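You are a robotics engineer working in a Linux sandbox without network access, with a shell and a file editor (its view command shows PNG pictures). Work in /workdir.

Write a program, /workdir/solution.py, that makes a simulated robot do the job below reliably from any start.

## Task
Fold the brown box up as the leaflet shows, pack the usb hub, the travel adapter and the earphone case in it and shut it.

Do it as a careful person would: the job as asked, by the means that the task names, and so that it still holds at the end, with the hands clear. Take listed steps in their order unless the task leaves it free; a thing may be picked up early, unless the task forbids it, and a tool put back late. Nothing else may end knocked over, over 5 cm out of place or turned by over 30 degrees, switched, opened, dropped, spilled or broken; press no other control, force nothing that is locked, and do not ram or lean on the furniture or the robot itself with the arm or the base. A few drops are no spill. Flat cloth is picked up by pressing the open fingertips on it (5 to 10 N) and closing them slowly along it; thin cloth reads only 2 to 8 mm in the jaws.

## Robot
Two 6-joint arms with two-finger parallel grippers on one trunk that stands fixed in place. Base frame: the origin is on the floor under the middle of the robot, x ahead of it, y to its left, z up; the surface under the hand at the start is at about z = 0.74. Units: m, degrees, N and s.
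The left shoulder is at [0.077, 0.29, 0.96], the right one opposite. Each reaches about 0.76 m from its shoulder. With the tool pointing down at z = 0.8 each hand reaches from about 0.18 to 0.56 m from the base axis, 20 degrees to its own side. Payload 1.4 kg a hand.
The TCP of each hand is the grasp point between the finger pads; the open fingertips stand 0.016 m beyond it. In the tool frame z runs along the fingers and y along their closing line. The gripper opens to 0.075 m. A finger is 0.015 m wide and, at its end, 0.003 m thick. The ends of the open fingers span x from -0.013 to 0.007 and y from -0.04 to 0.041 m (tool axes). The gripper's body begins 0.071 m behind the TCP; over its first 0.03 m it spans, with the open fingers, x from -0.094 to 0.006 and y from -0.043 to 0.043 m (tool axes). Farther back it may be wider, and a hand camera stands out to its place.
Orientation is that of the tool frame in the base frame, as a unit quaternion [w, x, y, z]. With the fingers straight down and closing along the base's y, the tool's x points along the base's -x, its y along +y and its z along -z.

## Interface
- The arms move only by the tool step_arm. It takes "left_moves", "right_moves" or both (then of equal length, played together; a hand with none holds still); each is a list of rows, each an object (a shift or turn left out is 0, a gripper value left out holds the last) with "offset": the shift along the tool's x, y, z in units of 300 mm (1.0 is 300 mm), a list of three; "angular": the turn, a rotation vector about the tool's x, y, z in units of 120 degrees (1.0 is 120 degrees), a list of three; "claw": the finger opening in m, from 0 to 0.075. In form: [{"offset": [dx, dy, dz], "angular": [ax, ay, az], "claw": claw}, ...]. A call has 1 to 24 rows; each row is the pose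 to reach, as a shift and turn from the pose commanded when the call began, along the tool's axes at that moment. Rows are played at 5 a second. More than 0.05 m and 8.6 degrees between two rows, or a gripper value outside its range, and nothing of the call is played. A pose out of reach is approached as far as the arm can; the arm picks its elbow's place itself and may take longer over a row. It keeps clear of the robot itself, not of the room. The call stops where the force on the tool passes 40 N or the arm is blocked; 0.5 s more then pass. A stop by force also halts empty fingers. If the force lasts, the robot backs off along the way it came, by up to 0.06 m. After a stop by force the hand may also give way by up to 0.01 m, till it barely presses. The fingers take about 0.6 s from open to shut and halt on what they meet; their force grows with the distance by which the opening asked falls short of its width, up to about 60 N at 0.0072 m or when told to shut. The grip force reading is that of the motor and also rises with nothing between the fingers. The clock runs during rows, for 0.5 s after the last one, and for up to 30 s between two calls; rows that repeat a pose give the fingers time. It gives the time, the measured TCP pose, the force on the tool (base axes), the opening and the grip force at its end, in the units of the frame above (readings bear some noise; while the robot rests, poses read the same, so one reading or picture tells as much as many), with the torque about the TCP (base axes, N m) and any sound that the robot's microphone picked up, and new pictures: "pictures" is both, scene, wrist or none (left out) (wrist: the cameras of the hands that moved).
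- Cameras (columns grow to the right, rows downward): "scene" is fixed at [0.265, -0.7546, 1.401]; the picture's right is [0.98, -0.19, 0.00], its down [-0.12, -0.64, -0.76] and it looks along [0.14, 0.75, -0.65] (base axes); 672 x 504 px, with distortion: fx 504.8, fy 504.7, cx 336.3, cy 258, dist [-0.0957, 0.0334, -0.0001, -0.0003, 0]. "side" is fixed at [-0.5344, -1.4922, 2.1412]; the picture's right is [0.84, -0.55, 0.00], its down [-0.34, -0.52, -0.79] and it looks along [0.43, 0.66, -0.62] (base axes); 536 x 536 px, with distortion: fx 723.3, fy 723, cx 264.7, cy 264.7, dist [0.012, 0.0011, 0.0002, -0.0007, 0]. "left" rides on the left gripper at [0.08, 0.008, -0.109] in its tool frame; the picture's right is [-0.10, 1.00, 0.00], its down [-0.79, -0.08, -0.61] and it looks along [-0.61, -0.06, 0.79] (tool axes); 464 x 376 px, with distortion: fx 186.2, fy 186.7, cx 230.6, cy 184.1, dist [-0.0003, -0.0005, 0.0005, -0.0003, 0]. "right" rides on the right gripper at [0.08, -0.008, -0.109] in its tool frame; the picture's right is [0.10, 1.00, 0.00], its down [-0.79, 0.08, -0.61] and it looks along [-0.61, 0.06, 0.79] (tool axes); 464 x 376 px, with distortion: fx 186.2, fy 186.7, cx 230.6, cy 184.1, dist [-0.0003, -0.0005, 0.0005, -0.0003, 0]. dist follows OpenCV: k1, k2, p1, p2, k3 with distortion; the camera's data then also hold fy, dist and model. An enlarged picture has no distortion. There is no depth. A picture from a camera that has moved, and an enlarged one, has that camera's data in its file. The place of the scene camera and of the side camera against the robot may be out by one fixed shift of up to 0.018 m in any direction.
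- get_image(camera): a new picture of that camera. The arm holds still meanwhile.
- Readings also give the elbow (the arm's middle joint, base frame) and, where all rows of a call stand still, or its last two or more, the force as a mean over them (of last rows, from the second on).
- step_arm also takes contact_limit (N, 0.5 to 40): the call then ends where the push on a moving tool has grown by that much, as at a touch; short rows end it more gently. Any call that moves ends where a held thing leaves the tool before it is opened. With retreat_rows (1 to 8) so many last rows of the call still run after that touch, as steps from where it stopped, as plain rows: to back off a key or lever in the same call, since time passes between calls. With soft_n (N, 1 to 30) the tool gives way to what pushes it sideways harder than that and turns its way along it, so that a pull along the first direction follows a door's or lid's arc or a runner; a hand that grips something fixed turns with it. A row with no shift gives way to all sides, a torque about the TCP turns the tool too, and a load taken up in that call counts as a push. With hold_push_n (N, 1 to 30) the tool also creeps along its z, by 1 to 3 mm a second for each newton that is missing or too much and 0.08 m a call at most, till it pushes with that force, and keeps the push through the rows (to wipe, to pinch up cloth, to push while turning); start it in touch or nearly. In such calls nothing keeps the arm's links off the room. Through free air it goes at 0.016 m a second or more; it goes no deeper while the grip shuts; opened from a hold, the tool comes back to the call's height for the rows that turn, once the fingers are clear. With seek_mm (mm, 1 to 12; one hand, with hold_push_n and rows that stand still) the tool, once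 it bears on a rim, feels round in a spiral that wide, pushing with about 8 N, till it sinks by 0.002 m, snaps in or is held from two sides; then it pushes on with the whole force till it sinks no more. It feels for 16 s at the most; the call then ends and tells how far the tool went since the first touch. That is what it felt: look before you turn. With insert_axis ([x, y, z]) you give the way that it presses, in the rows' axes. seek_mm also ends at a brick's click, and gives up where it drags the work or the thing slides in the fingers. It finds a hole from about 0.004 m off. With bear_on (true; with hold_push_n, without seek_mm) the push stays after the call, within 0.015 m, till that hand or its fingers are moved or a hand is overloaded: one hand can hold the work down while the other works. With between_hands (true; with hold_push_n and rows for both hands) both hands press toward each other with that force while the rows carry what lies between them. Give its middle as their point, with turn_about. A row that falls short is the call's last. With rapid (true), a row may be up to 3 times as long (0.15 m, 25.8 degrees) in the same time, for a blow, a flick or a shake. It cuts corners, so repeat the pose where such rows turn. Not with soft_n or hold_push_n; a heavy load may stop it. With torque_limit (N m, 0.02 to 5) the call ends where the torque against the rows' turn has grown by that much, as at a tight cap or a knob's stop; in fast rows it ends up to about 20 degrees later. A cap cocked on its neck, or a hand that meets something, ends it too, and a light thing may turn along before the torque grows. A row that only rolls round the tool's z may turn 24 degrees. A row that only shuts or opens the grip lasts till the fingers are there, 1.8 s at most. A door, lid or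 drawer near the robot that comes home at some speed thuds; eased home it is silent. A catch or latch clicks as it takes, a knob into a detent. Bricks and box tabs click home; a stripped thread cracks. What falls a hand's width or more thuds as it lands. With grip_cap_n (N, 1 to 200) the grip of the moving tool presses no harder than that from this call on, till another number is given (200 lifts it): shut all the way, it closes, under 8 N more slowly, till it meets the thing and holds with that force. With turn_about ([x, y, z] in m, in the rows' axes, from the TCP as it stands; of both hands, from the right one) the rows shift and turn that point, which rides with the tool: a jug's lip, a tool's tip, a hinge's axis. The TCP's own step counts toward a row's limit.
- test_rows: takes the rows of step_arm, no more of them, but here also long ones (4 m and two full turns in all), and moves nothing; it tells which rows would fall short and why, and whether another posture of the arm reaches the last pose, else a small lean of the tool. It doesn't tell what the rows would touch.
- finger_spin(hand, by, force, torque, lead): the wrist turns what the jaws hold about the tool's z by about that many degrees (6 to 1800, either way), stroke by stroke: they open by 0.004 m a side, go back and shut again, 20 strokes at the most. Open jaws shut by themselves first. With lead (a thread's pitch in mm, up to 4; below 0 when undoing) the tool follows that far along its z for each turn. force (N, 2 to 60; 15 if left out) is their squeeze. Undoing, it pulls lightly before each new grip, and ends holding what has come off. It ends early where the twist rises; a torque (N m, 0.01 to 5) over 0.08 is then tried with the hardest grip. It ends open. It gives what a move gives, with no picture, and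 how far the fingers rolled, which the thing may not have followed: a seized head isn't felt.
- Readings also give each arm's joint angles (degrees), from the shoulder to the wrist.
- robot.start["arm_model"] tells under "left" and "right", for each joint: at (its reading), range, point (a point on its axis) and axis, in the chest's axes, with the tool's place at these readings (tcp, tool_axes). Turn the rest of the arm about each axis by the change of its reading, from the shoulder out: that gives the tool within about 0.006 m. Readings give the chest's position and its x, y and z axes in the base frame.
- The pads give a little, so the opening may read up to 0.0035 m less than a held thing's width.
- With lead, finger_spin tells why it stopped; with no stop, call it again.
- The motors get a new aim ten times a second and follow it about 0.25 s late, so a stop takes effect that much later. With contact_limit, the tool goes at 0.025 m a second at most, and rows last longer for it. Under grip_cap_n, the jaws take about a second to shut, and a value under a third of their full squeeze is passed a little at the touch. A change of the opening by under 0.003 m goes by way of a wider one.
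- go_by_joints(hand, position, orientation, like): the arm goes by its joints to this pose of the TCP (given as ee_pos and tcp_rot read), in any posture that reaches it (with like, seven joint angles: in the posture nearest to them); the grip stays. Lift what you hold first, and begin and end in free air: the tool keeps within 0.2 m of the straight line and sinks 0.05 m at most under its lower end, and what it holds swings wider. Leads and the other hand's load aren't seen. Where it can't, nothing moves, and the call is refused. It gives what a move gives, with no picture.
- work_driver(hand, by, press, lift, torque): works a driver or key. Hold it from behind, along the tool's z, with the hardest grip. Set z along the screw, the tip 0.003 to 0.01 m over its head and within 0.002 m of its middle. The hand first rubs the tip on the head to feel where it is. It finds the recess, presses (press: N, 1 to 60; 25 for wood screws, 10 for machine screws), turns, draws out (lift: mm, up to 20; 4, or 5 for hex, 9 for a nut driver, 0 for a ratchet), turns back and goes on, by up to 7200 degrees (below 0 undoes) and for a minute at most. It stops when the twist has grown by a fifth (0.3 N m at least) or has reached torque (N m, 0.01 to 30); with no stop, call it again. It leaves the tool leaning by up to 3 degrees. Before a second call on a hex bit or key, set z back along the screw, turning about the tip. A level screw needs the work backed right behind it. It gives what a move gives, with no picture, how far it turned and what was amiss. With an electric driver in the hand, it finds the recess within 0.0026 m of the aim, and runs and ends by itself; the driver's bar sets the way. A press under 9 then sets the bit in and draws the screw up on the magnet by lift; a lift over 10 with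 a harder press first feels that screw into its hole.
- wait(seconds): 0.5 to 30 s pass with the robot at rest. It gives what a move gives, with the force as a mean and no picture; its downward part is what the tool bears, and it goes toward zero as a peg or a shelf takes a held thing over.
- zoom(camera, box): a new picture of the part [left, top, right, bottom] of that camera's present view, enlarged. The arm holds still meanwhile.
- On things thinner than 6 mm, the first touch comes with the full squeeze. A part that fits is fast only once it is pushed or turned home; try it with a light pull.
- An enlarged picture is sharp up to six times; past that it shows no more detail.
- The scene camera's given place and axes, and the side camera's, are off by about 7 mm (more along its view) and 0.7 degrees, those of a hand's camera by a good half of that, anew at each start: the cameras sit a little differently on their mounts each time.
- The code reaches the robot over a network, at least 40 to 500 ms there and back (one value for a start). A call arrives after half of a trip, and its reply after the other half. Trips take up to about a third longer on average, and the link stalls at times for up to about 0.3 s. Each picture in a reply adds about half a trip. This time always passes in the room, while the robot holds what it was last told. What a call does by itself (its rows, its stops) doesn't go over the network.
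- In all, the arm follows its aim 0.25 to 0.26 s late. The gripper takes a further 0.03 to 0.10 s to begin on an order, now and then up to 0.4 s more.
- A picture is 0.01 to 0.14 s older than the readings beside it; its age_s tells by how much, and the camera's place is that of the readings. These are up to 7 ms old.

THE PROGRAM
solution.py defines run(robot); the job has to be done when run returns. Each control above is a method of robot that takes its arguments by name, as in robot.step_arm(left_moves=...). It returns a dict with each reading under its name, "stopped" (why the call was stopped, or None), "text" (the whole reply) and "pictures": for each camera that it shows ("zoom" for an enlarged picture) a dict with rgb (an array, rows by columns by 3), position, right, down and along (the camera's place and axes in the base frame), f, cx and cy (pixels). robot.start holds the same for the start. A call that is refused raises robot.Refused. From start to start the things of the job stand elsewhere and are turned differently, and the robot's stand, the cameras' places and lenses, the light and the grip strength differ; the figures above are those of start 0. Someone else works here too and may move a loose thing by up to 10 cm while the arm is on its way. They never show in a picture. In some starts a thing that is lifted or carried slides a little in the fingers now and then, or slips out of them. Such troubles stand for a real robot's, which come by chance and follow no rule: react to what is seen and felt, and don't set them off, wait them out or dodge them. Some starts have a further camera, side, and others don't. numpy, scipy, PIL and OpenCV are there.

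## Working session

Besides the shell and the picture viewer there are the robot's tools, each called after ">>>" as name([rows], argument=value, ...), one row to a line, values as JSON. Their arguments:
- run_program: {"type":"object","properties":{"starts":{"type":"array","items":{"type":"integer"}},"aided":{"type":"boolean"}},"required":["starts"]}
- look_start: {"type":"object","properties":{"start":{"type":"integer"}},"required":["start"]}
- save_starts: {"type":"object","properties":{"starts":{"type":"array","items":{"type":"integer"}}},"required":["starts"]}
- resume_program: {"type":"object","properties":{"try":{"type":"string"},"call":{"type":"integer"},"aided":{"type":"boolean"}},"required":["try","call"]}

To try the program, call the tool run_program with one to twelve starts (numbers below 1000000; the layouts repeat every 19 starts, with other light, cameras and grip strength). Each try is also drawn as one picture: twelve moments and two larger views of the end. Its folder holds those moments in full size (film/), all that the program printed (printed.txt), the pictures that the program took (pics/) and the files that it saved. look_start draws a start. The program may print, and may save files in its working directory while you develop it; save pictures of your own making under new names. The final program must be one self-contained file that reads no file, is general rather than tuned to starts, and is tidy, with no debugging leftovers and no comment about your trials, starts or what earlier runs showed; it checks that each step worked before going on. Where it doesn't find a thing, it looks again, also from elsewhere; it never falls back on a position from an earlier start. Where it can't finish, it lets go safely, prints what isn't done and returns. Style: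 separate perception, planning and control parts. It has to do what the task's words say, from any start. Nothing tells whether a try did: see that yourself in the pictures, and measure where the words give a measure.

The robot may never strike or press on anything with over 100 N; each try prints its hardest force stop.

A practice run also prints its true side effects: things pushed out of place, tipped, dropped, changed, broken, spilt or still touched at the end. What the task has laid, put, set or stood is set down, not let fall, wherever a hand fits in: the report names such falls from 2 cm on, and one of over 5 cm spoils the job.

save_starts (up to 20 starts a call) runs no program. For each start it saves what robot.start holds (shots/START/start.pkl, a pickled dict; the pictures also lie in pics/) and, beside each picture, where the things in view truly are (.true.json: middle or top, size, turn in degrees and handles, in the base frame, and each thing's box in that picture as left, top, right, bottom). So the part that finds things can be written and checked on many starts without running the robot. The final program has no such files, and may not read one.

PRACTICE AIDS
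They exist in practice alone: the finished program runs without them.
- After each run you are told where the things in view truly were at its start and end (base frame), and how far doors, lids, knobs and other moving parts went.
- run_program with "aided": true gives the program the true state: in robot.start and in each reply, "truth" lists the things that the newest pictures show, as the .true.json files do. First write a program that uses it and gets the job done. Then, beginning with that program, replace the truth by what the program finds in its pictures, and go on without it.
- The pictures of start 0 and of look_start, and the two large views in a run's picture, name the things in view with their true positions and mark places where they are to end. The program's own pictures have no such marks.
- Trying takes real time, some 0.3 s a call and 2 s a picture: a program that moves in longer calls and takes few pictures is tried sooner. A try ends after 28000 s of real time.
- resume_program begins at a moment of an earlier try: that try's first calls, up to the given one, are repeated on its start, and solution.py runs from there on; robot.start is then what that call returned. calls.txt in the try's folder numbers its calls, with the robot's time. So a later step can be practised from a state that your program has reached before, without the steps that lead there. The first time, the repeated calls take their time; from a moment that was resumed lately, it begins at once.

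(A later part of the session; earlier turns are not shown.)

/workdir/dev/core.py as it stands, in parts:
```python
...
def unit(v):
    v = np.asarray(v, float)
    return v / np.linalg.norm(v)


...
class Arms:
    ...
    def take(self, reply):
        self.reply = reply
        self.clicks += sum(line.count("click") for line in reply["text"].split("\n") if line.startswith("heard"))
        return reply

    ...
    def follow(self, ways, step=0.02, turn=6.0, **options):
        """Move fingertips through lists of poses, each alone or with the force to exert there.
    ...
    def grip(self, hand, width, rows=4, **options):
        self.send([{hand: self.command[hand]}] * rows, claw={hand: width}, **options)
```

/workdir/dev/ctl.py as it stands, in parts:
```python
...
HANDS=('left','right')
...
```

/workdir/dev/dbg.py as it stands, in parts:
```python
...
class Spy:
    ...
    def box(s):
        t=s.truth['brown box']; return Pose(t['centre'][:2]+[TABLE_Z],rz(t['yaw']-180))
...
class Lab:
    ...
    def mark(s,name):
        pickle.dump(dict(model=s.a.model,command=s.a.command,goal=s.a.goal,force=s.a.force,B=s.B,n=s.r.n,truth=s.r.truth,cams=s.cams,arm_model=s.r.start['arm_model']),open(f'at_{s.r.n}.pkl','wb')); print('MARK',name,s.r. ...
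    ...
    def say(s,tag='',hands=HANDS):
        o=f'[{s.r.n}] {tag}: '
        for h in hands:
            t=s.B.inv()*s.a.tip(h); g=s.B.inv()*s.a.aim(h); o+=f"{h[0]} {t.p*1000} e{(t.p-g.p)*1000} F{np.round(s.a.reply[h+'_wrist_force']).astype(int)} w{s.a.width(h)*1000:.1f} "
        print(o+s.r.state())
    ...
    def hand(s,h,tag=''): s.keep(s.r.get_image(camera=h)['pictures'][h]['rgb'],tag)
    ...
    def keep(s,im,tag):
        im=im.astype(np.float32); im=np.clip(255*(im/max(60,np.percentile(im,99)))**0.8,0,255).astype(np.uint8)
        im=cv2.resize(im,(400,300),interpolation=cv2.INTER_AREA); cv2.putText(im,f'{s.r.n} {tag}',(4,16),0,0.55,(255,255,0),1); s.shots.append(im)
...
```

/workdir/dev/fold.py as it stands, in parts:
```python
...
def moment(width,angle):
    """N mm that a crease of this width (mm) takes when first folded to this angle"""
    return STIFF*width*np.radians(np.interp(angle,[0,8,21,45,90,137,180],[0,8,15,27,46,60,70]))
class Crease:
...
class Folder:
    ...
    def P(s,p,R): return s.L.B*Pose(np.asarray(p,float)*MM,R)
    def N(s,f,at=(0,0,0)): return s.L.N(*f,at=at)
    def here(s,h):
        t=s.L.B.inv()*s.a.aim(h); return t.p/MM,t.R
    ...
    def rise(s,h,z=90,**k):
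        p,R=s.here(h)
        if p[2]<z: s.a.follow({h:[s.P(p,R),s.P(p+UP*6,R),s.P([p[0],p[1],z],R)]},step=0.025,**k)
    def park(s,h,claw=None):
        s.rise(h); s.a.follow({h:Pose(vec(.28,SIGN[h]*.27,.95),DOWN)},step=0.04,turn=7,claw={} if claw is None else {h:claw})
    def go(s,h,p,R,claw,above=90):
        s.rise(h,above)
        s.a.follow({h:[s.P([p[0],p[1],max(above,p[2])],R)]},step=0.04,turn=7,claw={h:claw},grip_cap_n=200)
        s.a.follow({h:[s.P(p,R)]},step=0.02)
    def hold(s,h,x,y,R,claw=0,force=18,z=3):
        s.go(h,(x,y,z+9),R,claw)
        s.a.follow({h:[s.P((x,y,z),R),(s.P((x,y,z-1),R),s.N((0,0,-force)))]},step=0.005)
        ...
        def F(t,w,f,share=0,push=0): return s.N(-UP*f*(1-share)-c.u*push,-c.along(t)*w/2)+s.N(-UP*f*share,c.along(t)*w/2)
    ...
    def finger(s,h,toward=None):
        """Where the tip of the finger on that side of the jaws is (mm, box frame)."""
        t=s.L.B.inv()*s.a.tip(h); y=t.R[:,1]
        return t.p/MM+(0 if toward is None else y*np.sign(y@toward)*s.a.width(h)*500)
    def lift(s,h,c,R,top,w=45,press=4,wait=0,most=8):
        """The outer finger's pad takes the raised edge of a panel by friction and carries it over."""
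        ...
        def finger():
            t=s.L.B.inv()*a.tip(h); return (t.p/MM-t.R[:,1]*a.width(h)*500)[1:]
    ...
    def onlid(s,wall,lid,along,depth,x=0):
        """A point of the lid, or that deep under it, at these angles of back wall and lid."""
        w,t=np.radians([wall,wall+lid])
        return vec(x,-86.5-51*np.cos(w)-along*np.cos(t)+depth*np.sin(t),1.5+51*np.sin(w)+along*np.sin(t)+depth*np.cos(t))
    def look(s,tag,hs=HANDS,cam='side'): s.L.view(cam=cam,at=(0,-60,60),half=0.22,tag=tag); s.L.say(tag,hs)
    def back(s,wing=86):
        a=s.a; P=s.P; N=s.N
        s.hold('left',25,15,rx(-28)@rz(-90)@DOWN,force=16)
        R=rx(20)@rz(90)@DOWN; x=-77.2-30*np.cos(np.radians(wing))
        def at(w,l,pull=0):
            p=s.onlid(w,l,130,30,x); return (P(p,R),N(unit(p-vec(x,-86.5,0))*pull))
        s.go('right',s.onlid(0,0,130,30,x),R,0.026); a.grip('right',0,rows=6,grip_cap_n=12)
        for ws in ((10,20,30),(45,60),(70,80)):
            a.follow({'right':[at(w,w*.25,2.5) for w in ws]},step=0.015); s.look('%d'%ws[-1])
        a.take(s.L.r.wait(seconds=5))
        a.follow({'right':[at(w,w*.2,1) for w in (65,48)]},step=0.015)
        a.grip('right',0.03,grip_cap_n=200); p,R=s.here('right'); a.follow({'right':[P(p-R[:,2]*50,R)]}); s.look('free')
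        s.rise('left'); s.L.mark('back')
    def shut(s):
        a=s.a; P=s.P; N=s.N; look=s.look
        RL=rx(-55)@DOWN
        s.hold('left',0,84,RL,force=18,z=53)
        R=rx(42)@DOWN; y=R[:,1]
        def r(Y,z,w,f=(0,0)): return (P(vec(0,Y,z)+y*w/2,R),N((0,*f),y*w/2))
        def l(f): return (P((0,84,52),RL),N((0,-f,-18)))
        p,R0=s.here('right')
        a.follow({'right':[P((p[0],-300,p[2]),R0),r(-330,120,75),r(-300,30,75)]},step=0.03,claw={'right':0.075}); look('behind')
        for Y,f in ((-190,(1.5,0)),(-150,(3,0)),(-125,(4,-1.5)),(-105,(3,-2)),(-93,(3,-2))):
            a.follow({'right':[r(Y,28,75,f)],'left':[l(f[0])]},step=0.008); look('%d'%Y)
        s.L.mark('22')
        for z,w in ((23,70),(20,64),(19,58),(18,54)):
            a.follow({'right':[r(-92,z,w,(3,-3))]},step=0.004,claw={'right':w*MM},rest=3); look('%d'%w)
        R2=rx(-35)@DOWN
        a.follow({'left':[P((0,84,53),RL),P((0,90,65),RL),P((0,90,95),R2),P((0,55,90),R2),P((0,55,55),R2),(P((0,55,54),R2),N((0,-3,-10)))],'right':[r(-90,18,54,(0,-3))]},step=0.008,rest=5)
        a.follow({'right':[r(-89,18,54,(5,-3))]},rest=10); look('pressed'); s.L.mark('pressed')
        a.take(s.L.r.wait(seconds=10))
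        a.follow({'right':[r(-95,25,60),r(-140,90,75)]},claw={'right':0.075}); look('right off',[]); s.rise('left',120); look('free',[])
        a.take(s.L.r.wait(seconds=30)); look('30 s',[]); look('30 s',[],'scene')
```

View /workdir/pics/last.png

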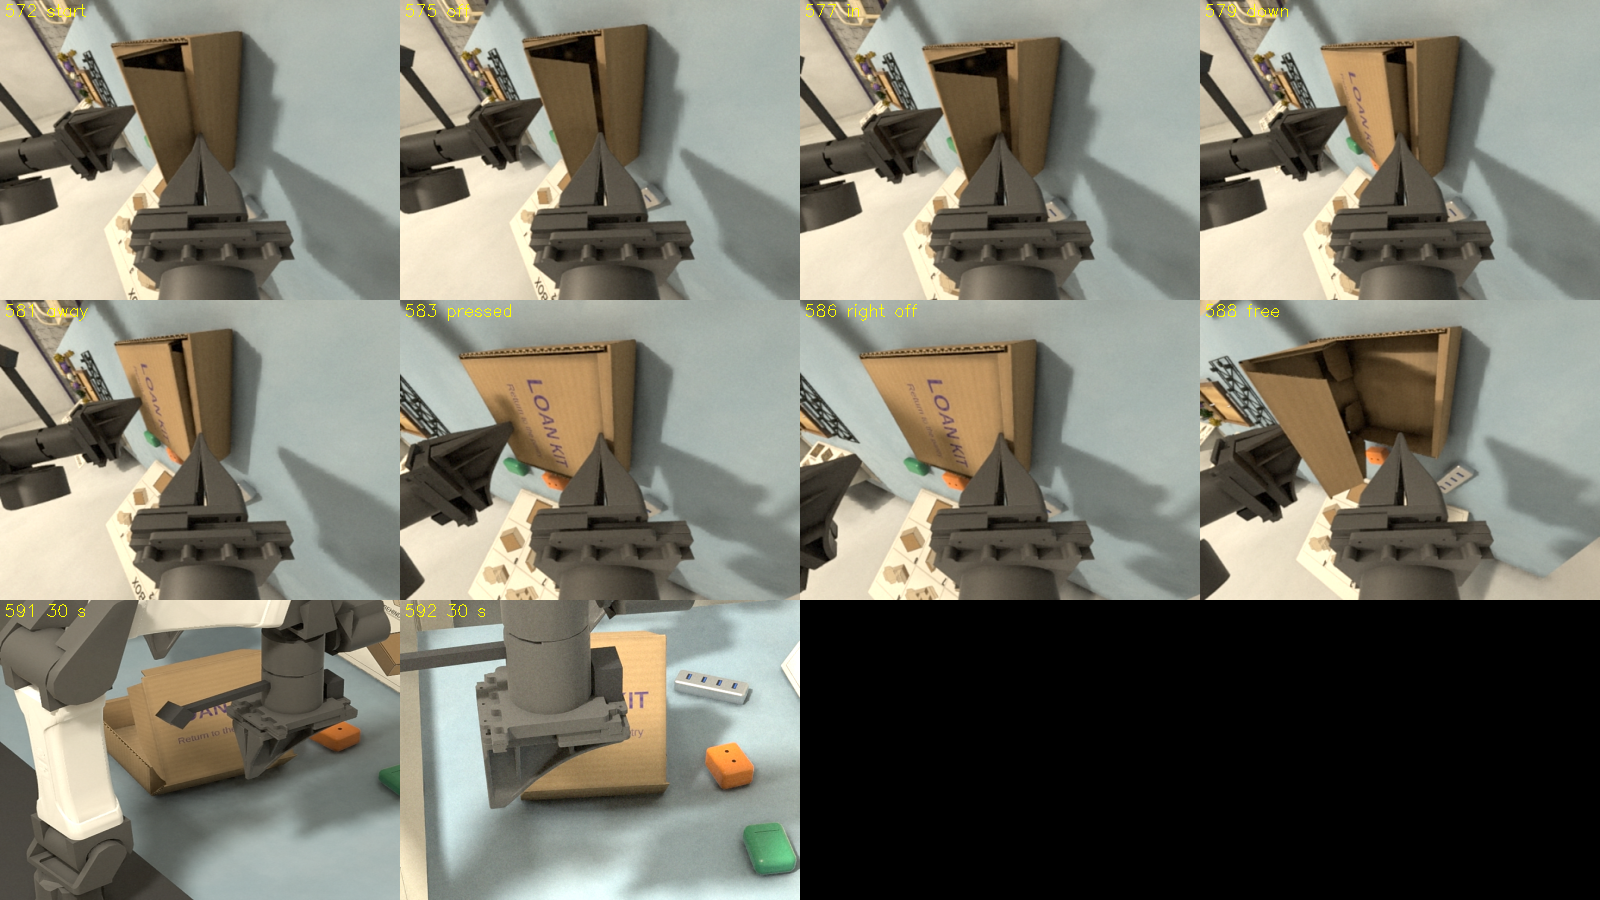

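```bash
cd /workdir/dev; sed -n 1,25p vis.py; cat > exp.py <<'EOF'
from fold import *
@guarded
def run(robot,keep):
    L=Lab(robot,resume='/workdir/runs/073_start0/at_583.pkl'); keep.append(L); a=L.a; s=F=Folder(L); L.r.quiet=('Rfe','Lfe','fw','top','in','Rs','Ls')
    def look(t,hs=HANDS): s.L.hand('left',t); s.L.say(t,hs)
    s.park('right')
    for i in range(8): a.take(s.L.r.wait(seconds=30))
    look('held')
    p,R=s.here('left')
    for z in (56,62,70,85,110): 
        a.follow({'left':[s.P((0,58+(z-50)*.3,z),R)]},step=0.006); look('%d'%z,['left'])
    s.park('left'); s.look('free',[]); s.look('free',[],'scene')
EOF
python3 - <<'EOF'
import json
t=json.load(open('/workdir/shots/0/pics/000_scene.true.json'))
for x in t['things']:
    if x['name'] in('brown box','brown box lid flap','brown box inside','brown box lid','brown box left lid wing'): print(x)
print([x['name'] for x in t['things']]); print({k:v for k,v in t.items() if k!='things'})
EOF
ls /workdir/pics | head -50
```

```text
from ctl import *
import cv2
HALF=[(0,192.3),(27.3,192.3),(29,195.2),(60,195.2),(61.5,192.3),(75.3,192.3),(78.5,138),(82.3,137.6),(82.3,88),(84.3,88),(84.3,142.2),(120,142.2),(129.7,122.4),(129.7,83.3),(131.5,83.3),(131.5,-83.3),(129.7,-83.3),(129.7,-120.5),(119.7,-140.6),(84,-140.6),(84,-83.3),(81,-83.3),(81,-137.4),(77.2,-137.4),(77.2,-143),(84.6,-144.6),(94.1,-150.7),(103.4,-160.9),(111.6,-174.4),(118.8,-189.8),(118.8,-275.6),(77.3,-290.7),(77.2,-298.6),(71.5,-299),(60,-340.8),(0,-340.8)]
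OUT=A(HALF+[(-x,y) for x,y in HALF[::-1]][1:])/1000
def samples(step=0.004):
    P=[];N=[];E=[]
    for k,(a,b) in enumerate(zip(OUT[:-1],OUT[1:])):
        L=np.linalg.norm(b-a)
        if L<0.009: continue
        m=(a+b)/2
        if 0.08<abs(m[0])<0.086 and abs(a[0]-b[0])<0.001: continue
        d=(b-a)/L; n=max(1,int((L-0.004)/step))
        for i in range(n):
            P.append(a+d*(0.002+(L-0.004)*(i+.5)/n)); N.append([-d[1],d[0]]); E.append(k)
    P=A(P);N=A(N)
    return np.c_[P,np.full(len(P),0.003)],np.c_[N,np.zeros(len(N))],A(E)
SP,SN,SE=samples()
def cam_of(p): return A(p['position'],float),ortho(np.c_[p['right'],p['down'],p['along']])
def ortho(R):
    u,_,v=np.linalg.svd(R); return u@v
def pix(p,c,R,P):
    Q=(P-c)@R; z=np.maximum(Q[...,2],1e-3); x=Q[...,0]/z; y=Q[...,1]/z
    if 'dist' in p:
        k1,k2,p1,p2,k3=p['dist']; r=np.minimum(x*x+y*y,3); g=1+k1*r+k2*r*r+k3*r**3
        x,y=x*g+2*p1*x*y+p2*(r+2*x*x),y*g+p1*(r+2*y*y)+2*p2*x*y
{'name': 'brown box', 'centre': [0.357, -0.037, 0.741], 'size': [0.163, 0.173, 0.003], 'yaw': 174.0, 'tilt': 0, 'foot_top_z': [0.74, 0.743], 'box': [265, 237, 355, 300]}
{'name': 'brown box inside', 'top': [0.357, -0.039, 0.743], 'size': [0.136, 0.136], 'yaw': 174.0}
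{'name': 'brown box lid', 'centre': [0.335, -0.256, 0.741], 'moves': 'turns', 'axis': [-0.99, 0.1, 0.0], 'pivot': [0.343, -0.174, 0.741], 'now': 0.0, 'shut_open': [90.0, 0.0], 'box': [266, 315, 369, 402]}
{'name': 'brown box left lid wing', 'centre': [0.431, -0.269, 0.741], 'handles': [[0.445, -0.282, 0.741]], 'moves': 'turns', 'axis': [-0.1, -0.99, 0.0], 'pivot': [0.412, -0.263, 0.741], 'now': 0.0, 'shut_open': [90.0, 0.0], 'box': [356, 318, 393, 391]}
['brown box', 'usb hub', 'brown box inside', 'travel adapter', 'earphone case', 'brown box right front ear', 'brown box back wall', 'brown box inner wall', 'brown box wall top', 'brown box right back ear', 'brown box front wall', 'brown box lid', 'brown box right lid wing', 'brown box right side', 'brown box left back ear', 'brown box left lid wing']
{'time_s': 0.0}
a.png
last.png
sheet0.png
sheet1.png
sheet2.png
sheet3.png
z0.png
z1.png
```

>>> resume_program(try="073_start0", call=583, aided=true)

```text
start 0: the program ran to its end; ended at 1540 s after 24 calls; force stops 0; side effects: none; picture: runs/074_start0/film.png
truly, at the start (base frame, m): brown box middle [0.357, -0.037, 0.741], turned 174.0 degrees; usb hub middle [0.577, 0.141, 0.749], turned -31.0 degrees; brown box inside top [0.357, -0.039, 0.743], turned 174.0 degrees; travel adapter middle [0.551, -0.027, 0.754], turned 99.0 degrees; earphone case middle [0.551, -0.166, 0.752], turned 84.0 degrees; brown box right front ear middle [0.262, 0.085, 0.741], turned to -0.0 degrees (shut 90.0, open 0.0); brown box back wall middle [0.346, -0.149, 0.741], turned to -0.0 degrees (shut 90.0, open 0.0); brown box inner wall middle [0.374, 0.131, 0.741], turned to -0.0 degrees (shut 90.0, open 0.0); brown box wall top middle [0.371,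 0.103, 0.741], turned to -0.0 degrees (shut 90.0, open 0.0); brown box right back ear middle [0.239, -0.138, 0.741], turned to 0.0 degrees (shut 90.0, open 0.0); brown box front wall middle [0.368, 0.074, 0.741], turned to -0.0 degrees (shut 90.0, open 0.0); brown box lid middle [0.335, -0.256, 0.741], turned to 0.0 degrees (shut 90.0, open 0.0); brown box right lid wing middle [0.238, -0.249, 0.741], turned to 0.0 degrees (shut 90.0, open 0.0); brown box right side middle [0.25, -0.027, 0.741], turned to -0.0 degrees (shut 90.0, open 0.0); brown box left back ear middle [0.452, -0.159, 0.741], turned to 0.0 degrees (shut 90.0, open 0.0); brown box left lid wing middle [0.431, -0.269, 0.741], turned to 0.0 degrees (shut 90.0, open 0.0)
truly, at the end (base frame, m): brown box middle [0.394, 0.046, 0.741], turned 175.0 degrees; usb hub middle [0.577, 0.141, 0.749], turned -31.0 degrees; brown box inside top [0.394, 0.044, 0.743], turned 175.0 degrees; travel adapter middle [0.551, -0.027, 0.754], turned 99.0 degrees; earphone case middle [0.554, -0.165, 0.752], turned 88.0 degrees; brown box wall top middle [0.401, 0.129, 0.793], turned to 76.2 degrees (shut 90.0, open 0.0); brown box front wall middle [0.401, 0.132, 0.767], turned to 89.6 degrees (shut 90.0, open 0.0); brown box inner wall middle [0.401, 0.125, 0.769], turned to 102.8 degrees (shut 90.0, open 0.0); brown box lid middle [0.387, -0.048, 0.859], turned to 56.7 degrees (shut 90.0, open 0.0); brown box right lid wing middle [0.31, -0.022, 0.856], turned to 86.2 degrees (shut 90.0, open 0.0); brown box lid flap middle [0.39, -0.005, 0.928], turned to 95.2 degrees (shut 90.0, open 0.0); brown box right side middle [0.313, 0.052, 0.767], turned to 89.8 degrees (shut 90.0, open 0.0); door lever middle [0.089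, 0.514, 1.021], turned to -0.0 degrees (shut 0.0, open 40.0); brown box right back ear middle [0.335, -0.034, 0.767], turned to 88.5 degrees (shut 90.0, open 0.0); brown box back wall middle [0.386, -0.057, 0.761], turned to 50.8 degrees (shut 90.0, open 0.0); brown box left lid wing middle [0.465, -0.035, 0.856], turned to 90.8 degrees (shut 90.0, open 0.0)
truly, parts that move: brown box right front ear turns from 90 (shut) to 0 (open) degrees: -0 at the start, -0 to 89.6 on the way, 89.6 at the end; brown box back wall turns from 90 (shut) to 0 (open) degrees: -0 at the start, -0 to 90.5 on the way, 50.8 at the end; brown box inner wall turns from 90 (shut) to 0 (open) degrees: -0 at the start, -0 to 102.8 on the way, 102.8 at the end; brown box wall top turns from 90 (shut) to 0 (open) degrees: -0 at the start, -0 to 76.8 on the way, 76.2 at the end; brown box right back ear turns from 90 (shut) to 0 (open) degrees: 0 at the start, 0 to 93.8 on the way, 88.5 at the end; brown box front wall turns from 90 (shut) to 0 (open) degrees: -0 at the start, -0 to 90.5 on the way, 89.6 at the end; brown box lid turns from 90 (shut) to 0 (open) degrees: 0 at the start, 0 to 94.4 on the way, 56.7 at the end; brown box right lid wing turns from 90 (shut) to 0 (open) degrees: 0 at the start, 0 to 88 on the way, 86.2 at the end
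[594] held: l [-4.4 62.2 45.1] e[-4.4  4.2 -8.9] F[ 0  2 13] w0.0 r [ -92.  -339.   213.7] e[-4.5 -8.1  3.7] F[0 0 0] w0.0 box [0.395, 0.045, 0.741] -5 tilt 0 Rbe=92 bw=88 lid=94 Rw=88 flap=103
[596] 56: l [-6.5 64.3 48. ] e[-6.5  4.5 -8. ] F[ 2 -2 -1] w0.0 box [0.395, 0.046, 0.741] -5 tilt 0 Rbe=92 bw=88 lid=94 Rw=88 flap=95
[598] 62: l [-0.7 62.2 59.4] e[-0.7  0.6 -2.6] F[ 1  0 -1] w0.0 box [0.395, 0.046, 0.741] -5 tilt 0 Rbe=90 bw=87 lid=90 Rw=88 flap=95
[600] 70: l [ 0.5 64.2 67.7] e[ 0.5  0.2 -2.3] F[ 1  0 -2] w0.0 box [0.395, 0.046, 0.741] -5 tilt 0 Rbe=90 bw=87 lid=88 Rw=88 flap=95
[602] 85: l [-1.  68.6 81.8] e[-1.   0.1 -3.2] F[ 1  0 -2] w0.0  bw~51 box [0.394, 0.046, 0.741] -5 tilt 0 Rbe=88 Lbe=89 lid=57 Rw=86 Lw=91 flap=95
[604] 110: l [ -0.8  77.1 106.4] e[-0.8  1.1 -3.6] F[ 0 -2 -1] w0.0  bw~51 box [0.394, 0.046, 0.741] -5 tilt 0 Rbe=88 Lbe=89 lid=57 Rw=86 Lw=91 flap=95
[606] free: box [0.394, 0.046, 0.741] -5 tilt 0 Rbe=88 bw=51 lid=57 Rw=86 Lw=91 flap=95
[607] free: box [0.394, 0.046, 0.741] -5 tilt 0 Rbe=88 bw=51 lid=57 Rw=86 Lw=91 flap=95
```

```bash
cd /workdir/dev; python3 - <<'EOF'
s=open('fold.py').read()
i=s.index("    def back(s,wing=86):")
s=s[:i]+'''    def back(s,wing=86):
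        a=s.a; P=s.P; N=s.N
        s.hold('left',25,15,rx(-28)@rz(-90)@DOWN,force=16)
        R=rx(20)@rz(90)@DOWN; x=-77.2-30*np.cos(np.radians(wing))
        def at(w,l,pull=0):
            p=s.onlid(w,l,130,30,x); return (P(p,R),N(unit(p-vec(x,-86.5,0))*pull))
        s.go('right',s.onlid(0,0,130,30,x),R,0.026); a.grip('right',0,rows=6,grip_cap_n=12)
        a.follow({'right':[at(w,w*.25,2.5) for w in (10,20,30,45,60,70,80)]},step=0.015); s.look('80')
        a.take(s.L.r.wait(seconds=3))
        a.follow({'right':[at(w,w*.2,1) for w in (65,48)]},step=0.015)
        a.grip('right',0.03,grip_cap_n=200); p,R=s.here('right'); a.follow({'right':[P(p-R[:,2]*50,R)]})
        s.rise('left'); s.look('free'); s.L.mark('back')
    def shut(s):
        a=s.a; P=s.P; N=s.N
        def look(t,hs=HANDS): s.L.hand('left',t); s.L.say(t+' est %.0f'%lid(),hs)
        def lid():
            p=s.finger('right'); return 90-np.degrees(np.arctan2(p[2]-52.4-1.5,p[1]+86.5))
        RL=rx(-48)@DOWN
        s.hold('left',0,83,RL,force=16,z=53)
        R=rx(50)@DOWN
        def l(f): return (P((0,83,52),RL),N((0,-f,-16)))
        def r(w,t,more=0,push=0):
            u=np.radians(w+t); n=vec(0,np.sin(u),np.cos(u)); f=max(moment(155,t)/40,1.6)+more
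            return (P(s.onlid(w,t,40,-1.5),rx(np.interp(t,[0,60],[50,25]))@DOWN),N(n*f+vec(0,push,0)))
        p,R0=s.here('right')
        a.follow({'right':[P((p[0],-300,max(p[2],170)),R0),P((0,-340,150),R),P((0,-320,40),R)]},step=0.03,claw={'right':0})
        a.follow({'right':[(P((0,-200,36),R),N((0,1,0))),r(50,0)],'left':[l(2)]},step=0.012)
        a.follow({'right':[r(65,0),r(80,5),r(88,12)],'left':[l(3)]},step=0.008)
        a.follow({'right':[r(89,30,push=.5),r(89,45,push=.5),r(89,56)],'left':[l(2)]},step=0.004); look('56')
        s.L.mark('56')
        R2=rx(-27)@DOWN
        a.follow({'left':[P((0,83,54),RL),P((0,90,60),RL),P((0,130,61),RL),P((0,130,61),R2)]},step=0.012)
        a.follow({'right':[r(89,70)]},step=0.004); look('70')
        a.follow({'left':[P((0,102,61),R2),(P((0,88,61),R2),N((0,-1.5,0)))],'right':[r(89,70),r(89,70,1,1)]},step=0.005); look('half')
        a.follow({'left':[(P((0,72,61),R2),N((0,-3,0)))],'right':[r(88,70,2,2)]},step=0.004); look('in')
        for more in (4,7,10):
            a.follow({'right':[r(88,82,more,2)],'left':[(P((0,73,60),R2),N((0,-3,-1)))]},step=0.004,rest=3); look('down')
            if lid()>80: break
        a.follow({'left':[P((0,100,66),R2)],'right':[r(89,86,4,1)]},step=0.008); look('away')
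        a.follow({'left':[P((0,100,100),R2),P((0,55,100),R2),P((0,55,80),R2),(P((0,55,52),R2),N((0,0,-3)))],'right':[r(89,86,4,1)]*3+[r(89,90,0,1)]},step=0.008,rest=5); look('pressed')
        s.L.mark('pressed')
        s.rise('right',120); look('right off',[]); s.rise('left',120); look('free',[])
        s.park('right')
        a.take(s.L.r.wait(seconds=30)); s.look('30 s',[]); s.look('30 s',[],'scene')
'''
open('fold.py','w').write(s)
EOF
cat > exp.py <<'EOF'
from fold import *
@guarded
def run(robot,keep):
    L=Lab(robot,resume='/workdir/runs/069_start0/at_509.pkl'); keep.append(L); a=L.a; s=F=Folder(L); L.r.quiet=('Rfe','Lfe','fw','top','in','Rs','Ls')
    L.hand('right'); L.say('start')
    flap=Crease((0,-300.7,1.5),(0,-1,0),40.3,143)
    s.lift('right',flap,rx(10)@DOWN,103,wait=3); s.L.hand('right'); s.L.say('flap',[]); L.B=L.r.box()
    F.back(); L.B=L.r.box(); F.shut()
EOF
```

```text
(no output)
```

>>> resume_program(try="069_start0", call=509, aided=true)

```text
start 0: the program ran to its end; ended at 1299 s after 65 calls; force stops 0; side effects: none; picture: runs/075_start0/film.png
truly, at the start (base frame, m): brown box middle [0.357, -0.037, 0.741], turned 174.0 degrees; usb hub middle [0.577, 0.141, 0.749], turned -31.0 degrees; brown box inside top [0.357, -0.039, 0.743], turned 174.0 degrees; travel adapter middle [0.551, -0.027, 0.754], turned 99.0 degrees; earphone case middle [0.551, -0.166, 0.752], turned 84.0 degrees; brown box right front ear middle [0.262, 0.085, 0.741], turned to -0.0 degrees (shut 90.0, open 0.0); brown box back wall middle [0.346, -0.149, 0.741], turned to -0.0 degrees (shut 90.0, open 0.0); brown box inner wall middle [0.374, 0.131, 0.741], turned to -0.0 degrees (shut 90.0, open 0.0); brown box wall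 top middle [0.371, 0.103, 0.741], turned to -0.0 degrees (shut 90.0, open 0.0); brown box right back ear middle [0.239, -0.138, 0.741], turned to 0.0 degrees (shut 90.0, open 0.0); brown box front wall middle [0.368, 0.074, 0.741], turned to -0.0 degrees (shut 90.0, open 0.0); brown box lid middle [0.335, -0.256, 0.741], turned to 0.0 degrees (shut 90.0, open 0.0); brown box right lid wing middle [0.238, -0.249, 0.741], turned to 0.0 degrees (shut 90.0, open 0.0); brown box right side middle [0.25, -0.027, 0.741], turned to -0.0 degrees (shut 90.0, open 0.0); brown box left back ear middle [0.452, -0.159, 0.741], turned to 0.0 degrees (shut 90.0, open 0.0); brown box left lid wing middle [0.431, -0.269, 0.741], turned to 0.0 degrees (shut 90.0, open 0.0)
truly, at the end (base frame, m): brown box middle [0.4, 0.029, 0.741], turned 175.0 degrees; usb hub middle [0.577, 0.141, 0.749], turned -31.0 degrees; brown box inside top [0.4, 0.028, 0.743], turned 175.0 degrees; travel adapter middle [0.551, -0.027, 0.754], turned 99.0 degrees; earphone case middle [0.554, -0.165, 0.752], turned 88.0 degrees; brown box wall top middle [0.407, 0.113, 0.793], turned to 76.8 degrees (shut 90.0, open 0.0); brown box inner wall middle [0.407, 0.109, 0.769], turned to 102.2 degrees (shut 90.0, open 0.0); brown box front wall middle [0.407, 0.116, 0.767], turned to 89.6 degrees (shut 90.0, open 0.0); brown box right side middle [0.319, 0.036, 0.767], turned to 89.7 degrees (shut 90.0, open 0.0); brown box left side middle [0.482, 0.023, 0.767], turned to 89.7 degrees (shut 90.0, open 0.0); brown box left lid wing middle [0.47, -0.05, 0.856], turned to 93.0 degrees (shut 90.0, open 0.0); brown box right lid wing middle [0.316, -0.038, 0.856], turned to 86.2 degrees (shut 90.0, open 0.0);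 brown box lid flap middle [0.394, -0.047, 0.956], turned to -38.9 degrees (shut 90.0, open 0.0); brown box lid middle [0.393, -0.064, 0.859], turned to 56.3 degrees (shut 90.0, open 0.0); brown box right back ear middle [0.341, -0.05, 0.767], turned to 88.7 degrees (shut 90.0, open 0.0); brown box left back ear middle [0.447, -0.058, 0.767], turned to 88.8 degrees (shut 90.0, open 0.0)
truly, parts that move: brown box right front ear turns from 90 (shut) to 0 (open) degrees: -0 at the start, -0 to 90.1 on the way, 89.6 at the end; brown box back wall turns from 90 (shut) to 0 (open) degrees: -0 at the start, -0.1 to 90.6 on the way, 77.7 at the end; brown box inner wall turns from 90 (shut) to 0 (open) degrees: -0 at the start, -0 to 102.2 on the way, 102.2 at the end; brown box wall top turns from 90 (shut) to 0 (open) degrees: -0 at the start, -0 to 77.3 on the way, 76.8 at the end; brown box right back ear turns from 90 (shut) to 0 (open) degrees: 0 at the start, 0 to 92.8 on the way, 88.7 at the end; brown box front wall turns from 90 (shut) to 0 (open) degrees: -0 at the start, -0 to 90.5 on the way, 89.6 at the end; brown box lid turns from 90 (shut) to 0 (open) degrees: 0 at the start, -3.9 to 95 on the way, 56.3 at the end; brown box right lid wing turns from 90 (shut) to 0 (open) degrees: 0 at the start, 0 to 146 on the way, 86.2 at the end
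 [27.9 14.9 90.3] e[ 2.9 -0.1  0.3] F[0 0 0] w0.0 r [ -77.3 -180.6  214.3] e[2.  1.4 2.1] F[0 0 0] w29.6 box [0.396, 0.05, 0.741] -5 tilt 0 Rbe=93 Lbe=91 bw=36 lid=-0 Rw=86 flap=37
MARK back 539
[549] 56 est 52: l [-1.1 81.6 52.1] e[-1.1 -1.4  0.1] F[ 1  4 19] w0.0 r [ -1.8 -55.7  77.7] e[-1.8 -0.2  1.1] F[-2 -3  4] w0.0 box [0.401, 0.048, 0.741] -2 tilt 0 Rbe=93 Lbe=92 bw=91 lid=49 Rw=87 Lw=94 flap=37
MARK 56 549
[552] 70 est 66: l [ -2.4 128.3  58.1] e[-2.4 -1.7 -2.9] F[ 2  1 -1] w0.0 r [ -1.3 -49.4  70.6] e[-1.3  1.2  2.3] F[-2 -2  3] w0.0 box [0.401, 0.05, 0.741] -2 tilt 0 Rbe=93 Lbe=92 bw=90 lid=61 Rw=87 Lw=94 flap=37
[554] half est 66: l [-1.8 90.6 57.6] e[-1.8  2.6 -3.4] F[ 2  2 -1] w0.0 r [ -1.7 -49.2  70.6] e[-1.7  1.4  2.3] F[-2 -3  6] w0.0 box [0.401, 0.05, 0.741] -2 tilt 0 Rbe=93 Lbe=92 bw=90 lid=61 Rw=88 Lw=94 flap=45
[556] in est 59: l [ 3.5 74.4 61.3] e[3.5 2.4 0.3] F[-1  3  0] w0.0 r [ -0.9 -51.4  74.8] e[-0.9  0.3  5.9] F[ 1 -1  7] w0.0 box [0.402, 0.051, 0.741] -4 tilt 0 Rbe=93 Lbe=92 bw=90 lid=55 Rw=87 Lw=94 flap=68
[558] down est 64: l [ 4.4 79.9 56.7] e[ 4.4  6.9 -3.3] F[-2  4 -1] w0.0 r [ -1.9 -49.4  71.8] e[-1.9 -0.2 10.9] F[-2 -6 15] w0.0 box [0.403, 0.051, 0.741] -4 tilt 0 Rbe=93 Lbe=92 bw=90 lid=57 Rw=87 Lw=94 flap=64
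[560] down est 66: l [ 4.9 81.6 56. ] e[ 4.9  8.6 -4. ] F[-1  5 -1] w0.0 r [ -1.8 -48.9  70.8] e[-1.8  0.2  9.9] F[-1 -5 17] w0.0 box [0.403, 0.051, 0.741] -4 tilt 0 Rbe=93 Lbe=92 bw=90 lid=58 Rw=87 Lw=94 flap=62
[562] down est 67: l [ 5.4 85.  54.2] e[ 5.4 12.  -5.8] F[-2  4 -1] w0.0 r [ -2.1 -48.4  69.9] e[-2.1  0.8  9. ] F[ 0 -5 20] w0.0 box [0.403, 0.051, 0.741] -5 tilt 0 Rbe=93 Lbe=92 bw=90 lid=59 Rw=87 Lw=94 flap=58
[564] away est 81: l [  2.2 108.   60.6] e[ 2.2  8.  -5.4] F[ 1  1 -3] w0.0 r [ -1.6 -44.   60.3] e[-1.6  3.7  2.8] F[ 0 -1  9] w0.0 box [0.403, 0.051, 0.741] -5 tilt 0 Rbe=93 Lbe=92 bw=90 lid=76 Rw=88
[566] pressed est 95: l [ 0.7 73.7 54.4] e[ 0.7 18.7  2.4] F[ 1  6 12] w0.0 r [ -1.5 -49.2  50.7] e[-1.5 -1.7 -4. ] F[ 1 -2  7] w0.0 box [0.402, 0.046, 0.741] -4 tilt 0 Rbe=90 Lbe=90 bw=88 lid=95 Rw=88 flap=-82
MARK pressed 566
[568] right off est 31: box [0.402, 0.038, 0.741] -4 tilt 0 Rbe=90 bw=88 lid=95 Rw=88 Lw=93 flap=-80
[570] free est 31: box [0.401, 0.029, 0.741] -4 tilt 0 Rbe=89 Lbe=89 bw=78 lid=58 Rw=87 Lw=93 flap=-39
[573] 30 s:  bw~51 box [0.4, 0.029, 0.741] -5 tilt 0 Rbe=89 lid=56 Rw=86 Lw=93 flap=-39
[574] 30 s:  bw~51 box [0.4, 0.029, 0.741] -5 tilt 0 Rbe=89 lid=56 Rw=86 Lw=93 flap=-39
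```

```bash
cd /workdir; head -30 runs/075_start0/printed.txt | cut -c1-330
```

```text
[510] start: l [  -2.6 -188.7   -0.7] e[-2.5  0.3 -2.7] F[-1  4 22] w0.0 r [  62.4 -261.6   93.1] e[ 2.4 -1.6  3.1] F[-1  1 -1] w44.5 box [0.396, 0.052, 0.742] -5 tilt 0 Rbe=93 Lbe=91 Rw=86 Lw=94 flap=29
90:90 r24 b0,0 | 103:105 r26 b-0,1 | 
[519] 103: r [  -1.3 -272.7   30.6] e[-1.3  1.  -3.7] F[-3 -4 -1] w44.9 box [0.396, 0.052, 0.742] -5 tilt 0 Rbe=93 Lbe=91 Rw=86 Lw=94 flap=99
[522] flap: box [0.396, 0.052, 0.742] -5 tilt 0 Rbe=93 Lbe=91 Rw=86 Lw=94 flap=56
[533] 80: l [23.9 14.9  2.5] e[-1.1 -0.1  0.5] F[ 0  3 22] w0.0 r [-73.7 -59.7 179.7] e[  5.6 -16.5   5.1] F[-2 -5  1] w2.7 box [0.396, 0.05, 0.741] -5 tilt 0 Rbe=93 Lbe=91 bw=89 lid=-3 Rw=91 flap=21
[539] free: l [27.9 14.9 90.3] e[ 2.9 -0.1  0.3] F[0 0 0] w0.0 r [ -77.3 -180.6  214.3] e[2.  1.4 2.1] F[0 0 0] w29.6 box [0.396, 0.05, 0.741] -5 tilt 0 Rbe=93 Lbe=91 bw=36 lid=-0 Rw=86 flap=37
MARK back 539
[549] 56 est 52: l [-1.1 81.6 52.1] e[-1.1 -1.4  0.1] F[ 1  4 19] w0.0 r [ -1.8 -55.7  77.7] e[-1.8 -0.2  1.1] F[-2 -3  4] w0.0 box [0.401, 0.048, 0.741] -2 tilt 0 Rbe=93 Lbe=92 bw=91 lid=49 Rw=87 Lw=94 flap=37
MARK 56 549
[552] 70 est 66: l [ -2.4 128.3  58.1] e[-2.4 -1.7 -2.9] F[ 2  1 -1] w0.0 r [ -1.3 -49.4  70.6] e[-1.3  1.2  2.3] F[-2 -2  3] w0.0 box [0.401, 0.05, 0.741] -2 tilt 0 Rbe=93 Lbe=92 bw=90 lid=61 Rw=87 Lw=94 flap=37
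[554] half est 66: l [-1.8 90.6 57.6] e[-1.8  2.6 -3.4] F[ 2  2 -1] w0.0 r [ -1.7 -49.2  70.6] e[-1.7  1.4  2.3] F[-2 -3  6] w0.0 box [0.401, 0.05, 0.741] -2 tilt 0 Rbe=93 Lbe=92 bw=90 lid=61 Rw=88 Lw=94 flap=45
[556] in est 59: l [ 3.5 74.4 61.3] e[3.5 2.4 0.3] F[-1  3  0] w0.0 r [ -0.9 -51.4  74.8] e[-0.9  0.3  5.9] F[ 1 -1  7] w0.0 box [0.402, 0.051, 0.741] -4 tilt 0 Rbe=93 Lbe=92 bw=90 lid=55 Rw=87 Lw=94 flap=68
[558] down est 64: l [ 4.4 79.9 56.7] e[ 4.4  6.9 -3.3] F[-2  4 -1] w0.0 r [ -1.9 -49.4  71.8] e[-1.9 -0.2 10.9] F[-2 -6 15] w0.0 box [0.403, 0.051, 0.741] -4 tilt 0 Rbe=93 Lbe=92 bw=90 lid=57 Rw=87 Lw=94 flap=64
[560] down est 66: l [ 4.9 81.6 56. ] e[ 4.9  8.6 -4. ] F[-1  5 -1] w0.0 r [ -1.8 -48.9  70.8] e[-1.8  0.2  9.9] F[-1 -5 17] w0.0 box [0.403, 0.051, 0.741] -4 tilt 0 Rbe=93 Lbe=92 bw=90 lid=58 Rw=87 Lw=94 flap=62
[562] down est 67: l [ 5.4 85.  54.2] e[ 5.4 12.  -5.8] F[-2  4 -1] w0.0 r [ -2.1 -48.4  69.9] e[-2.1  0.8  9. ] F[ 0 -5 20] w0.0 box [0.403, 0.051, 0.741] -5 tilt 0 Rbe=93 Lbe=92 bw=90 lid=59 Rw=87 Lw=94 flap=58
[564] away est 81: l [  2.2 108.   60.6] e[ 2.2  8.  -5.4] F[ 1  1 -3] w0.0 r [ -1.6 -44.   60.3] e[-1.6  3.7  2.8] F[ 0 -1  9] w0.0 box [0.403, 0.051, 0.741] -5 tilt 0 Rbe=93 Lbe=92 bw=90 lid=76 Rw=88
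[566] pressed est 95: l [ 0.7 73.7 54.4] e[ 0.7 18.7  2.4] F[ 1  6 12] w0.0 r [ -1.5 -49.2  50.7] e[-1.5 -1.7 -4. ] F[ 1 -2  7] w0.0 box [0.402, 0.046, 0.741] -4 tilt 0 Rbe=90 Lbe=90 bw=88 lid=95 Rw=88 flap=-82
MARK pressed 566
[568] right off est 31: box [0.402, 0.038, 0.741] -4 tilt 0 Rbe=90 bw=88 lid=95 Rw=88 Lw=93 flap=-80
[570] free est 31: box [0.401, 0.029, 0.741] -4 tilt 0 Rbe=89 Lbe=89 bw=78 lid=58 Rw=87 Lw=93 flap=-39
[573] 30 s:  bw~51 box [0.4, 0.029, 0.741] -5 tilt 0 Rbe=89 lid=56 Rw=86 Lw=93 flap=-39
[574] 30 s:  bw~51 box [0.4, 0.029, 0.741] -5 tilt 0 Rbe=89 lid=56 Rw=86 Lw=93 flap=-39
```

View /workdir/pics/last.png

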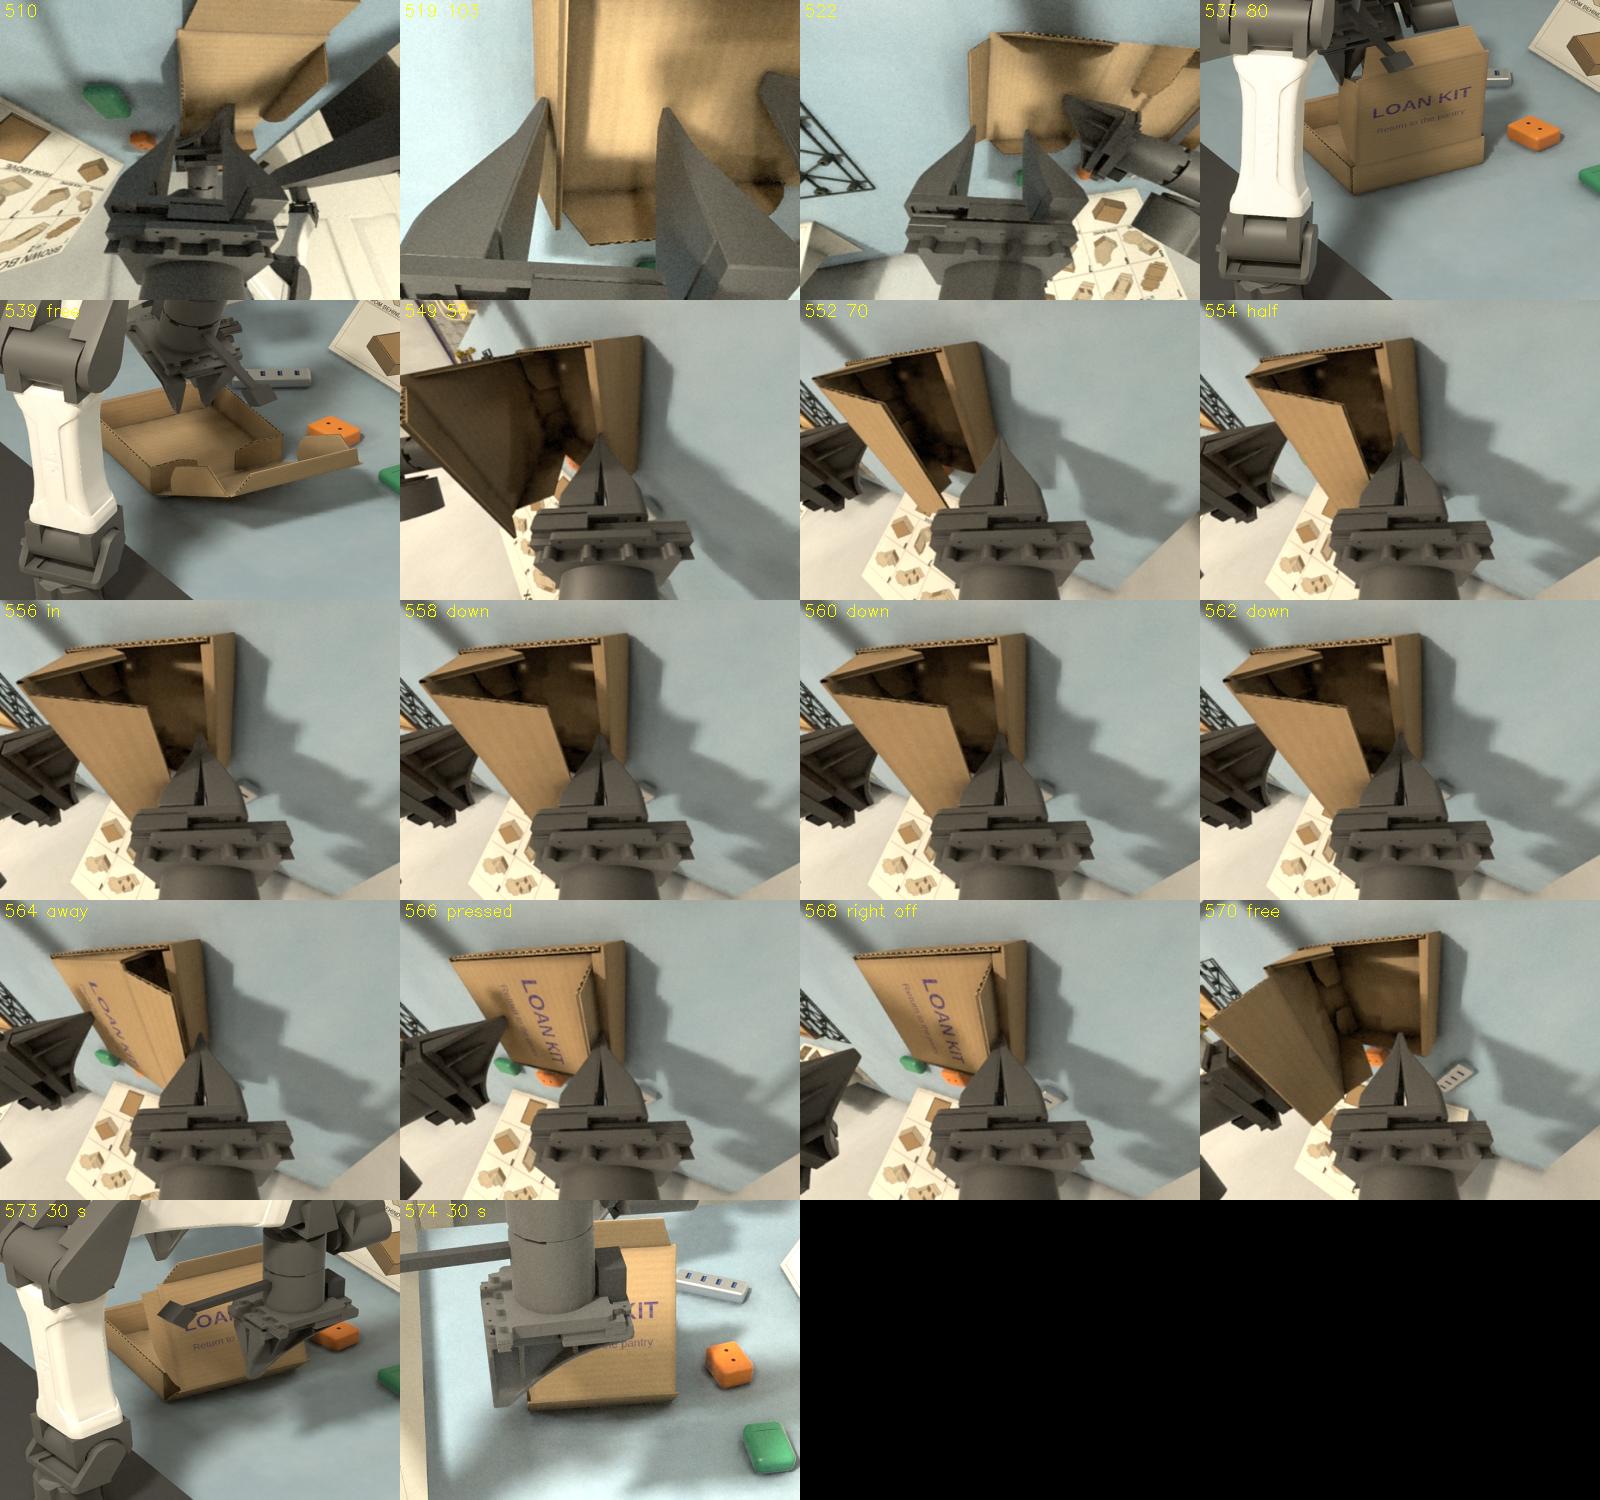

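```bash
cd /workdir/dev; python3 - <<'EOF'
s=open('fold.py').read()
i=s.index("    def back(s,wing=86):")
s=s[:i]+'''    def back(s,wing=86):
        a=s.a; P=s.P; N=s.N
        s.hold('left',25,15,rx(-28)@rz(-90)@DOWN,force=16)
        R=lambda w: rx(np.interp(w,[0,30,88],[15,15,-16]))@rz(90)@DOWN
        x=-77.2-31*np.cos(np.radians(wing))
        def at(w,pull=0):
            p=s.onlid(w,w*.15,118,31,x); u=unit(p-vec(x,-86.5,0)); return (P(p,R(w)),N(u*pull+vec(0,u[2],-u[1])*moment(167,w)/170))
        s.go('right',s.onlid(0,0,118,31,x),R(0),0.026); a.grip('right',0,rows=6,grip_cap_n=12)
        a.follow({'right':[at(w,2.5) for w in (10,20,30,45,60,70,82)]},step=0.015); s.look('82')
        a.take(s.L.r.wait(seconds=3))
        a.follow({'right':[at(w,1) for w in (65,45)]},step=0.015)
        a.grip('right',0.02,grip_cap_n=200); p,R=s.here('right'); a.follow({'right':[P(p-R[:,2]*50+vec(0,20,0),R)]})
        s.rise('left'); s.look('free'); s.L.mark('back')
    def shut(s):
        a=s.a; P=s.P; N=s.N
        def look(t,hs=HANDS): s.L.hand('left',t); s.L.say(t+' est %.0f'%lid(),hs)
        def lid():
            p=s.finger('right'); return 90-np.degrees(np.arctan2(p[2]-52.4,p[1]+86.5))
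        def l(f,lean=57,w=0,down=16):
            R=rx(-lean)@DOWN; y=R[:,1]*w/2; return (P(vec(0,83,52)-y,R),N((0,-f,-down),y))
        s.hold('left',0,83,rx(-57)@DOWN,force=16,z=53)
        R=rx(50)@DOWN
        def r(w,t,more=0,push=0,at=40):
            u=np.radians(w+t); n=vec(0,np.sin(u),np.cos(u)); f=max(moment(155,t),64)/at+more
            return (P(s.onlid(w,t,at,0),rx(np.interp(t,[0,60],[50,30]))@DOWN),N(n*f+vec(0,push,0)))
        p,R0=s.here('right')
        a.follow({'right':[P((p[0],p[1],250),R0),P((0,-330,230),rx(30)@DOWN),P((0,-350,150),R),P((0,-320,40),R)]},step=0.03,claw={'right':0})
        a.follow({'right':[(P((0,-200,36),R),N((0,1,0))),r(50,0)],'left':[l(2)]},step=0.012)
        a.follow({'right':[r(65,0),r(80,5),r(88,12)],'left':[l(3)]},step=0.008)
        a.follow({'right':[r(89,30,push=.5),r(89,45,push=.5),r(89,55,push=.5)],'left':[l(2)]},step=0.004); look('55')
        s.L.mark('55')
        a.follow({'right':[r(89,65,0,1,60),r(89,75,0.5,1,85)],'left':[l(1.5)]},step=0.005); look('75')
        a.follow({'right':[r(89,72,0,.5,85)],'left':[l(2,40)]},turn=2.5); look('40')
        a.follow({'right':[r(89,70,0,.5,85)],'left':[l(2,24)]},turn=2.5); look('24')
        a.follow({'left':[l(2,24,10)]},claw={'left':0.010},rest=4); look('open')
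        for more in (3,5,7):
            a.follow({'right':[r(88,81,more,0,85)]},step=0.004,rest=3); look('down')
            if lid()>78: break
        a.follow({'left':[l(0,40,0,10)],'right':[r(88,83,3,0,85)]},claw={'left':0},turn=4,rest=3); look('closed')
        a.follow({'right':[r(89,91,4,0,85)]},step=0.004,rest=5); look('pressed')
        s.L.mark('pressed')
        s.rise('right',120); look('right off',[]); s.rise('left',120); look('free',[])
        s.park('right')
        a.take(s.L.r.wait(seconds=30)); look('30 s',[]); s.look('30 s',[],'scene')
'''
open('fold.py','w').write(s)
EOF
sed -i 's/rx(10)@DOWN,103/rx(10)@DOWN,116/' exp.py
```

```text
(no output)
```

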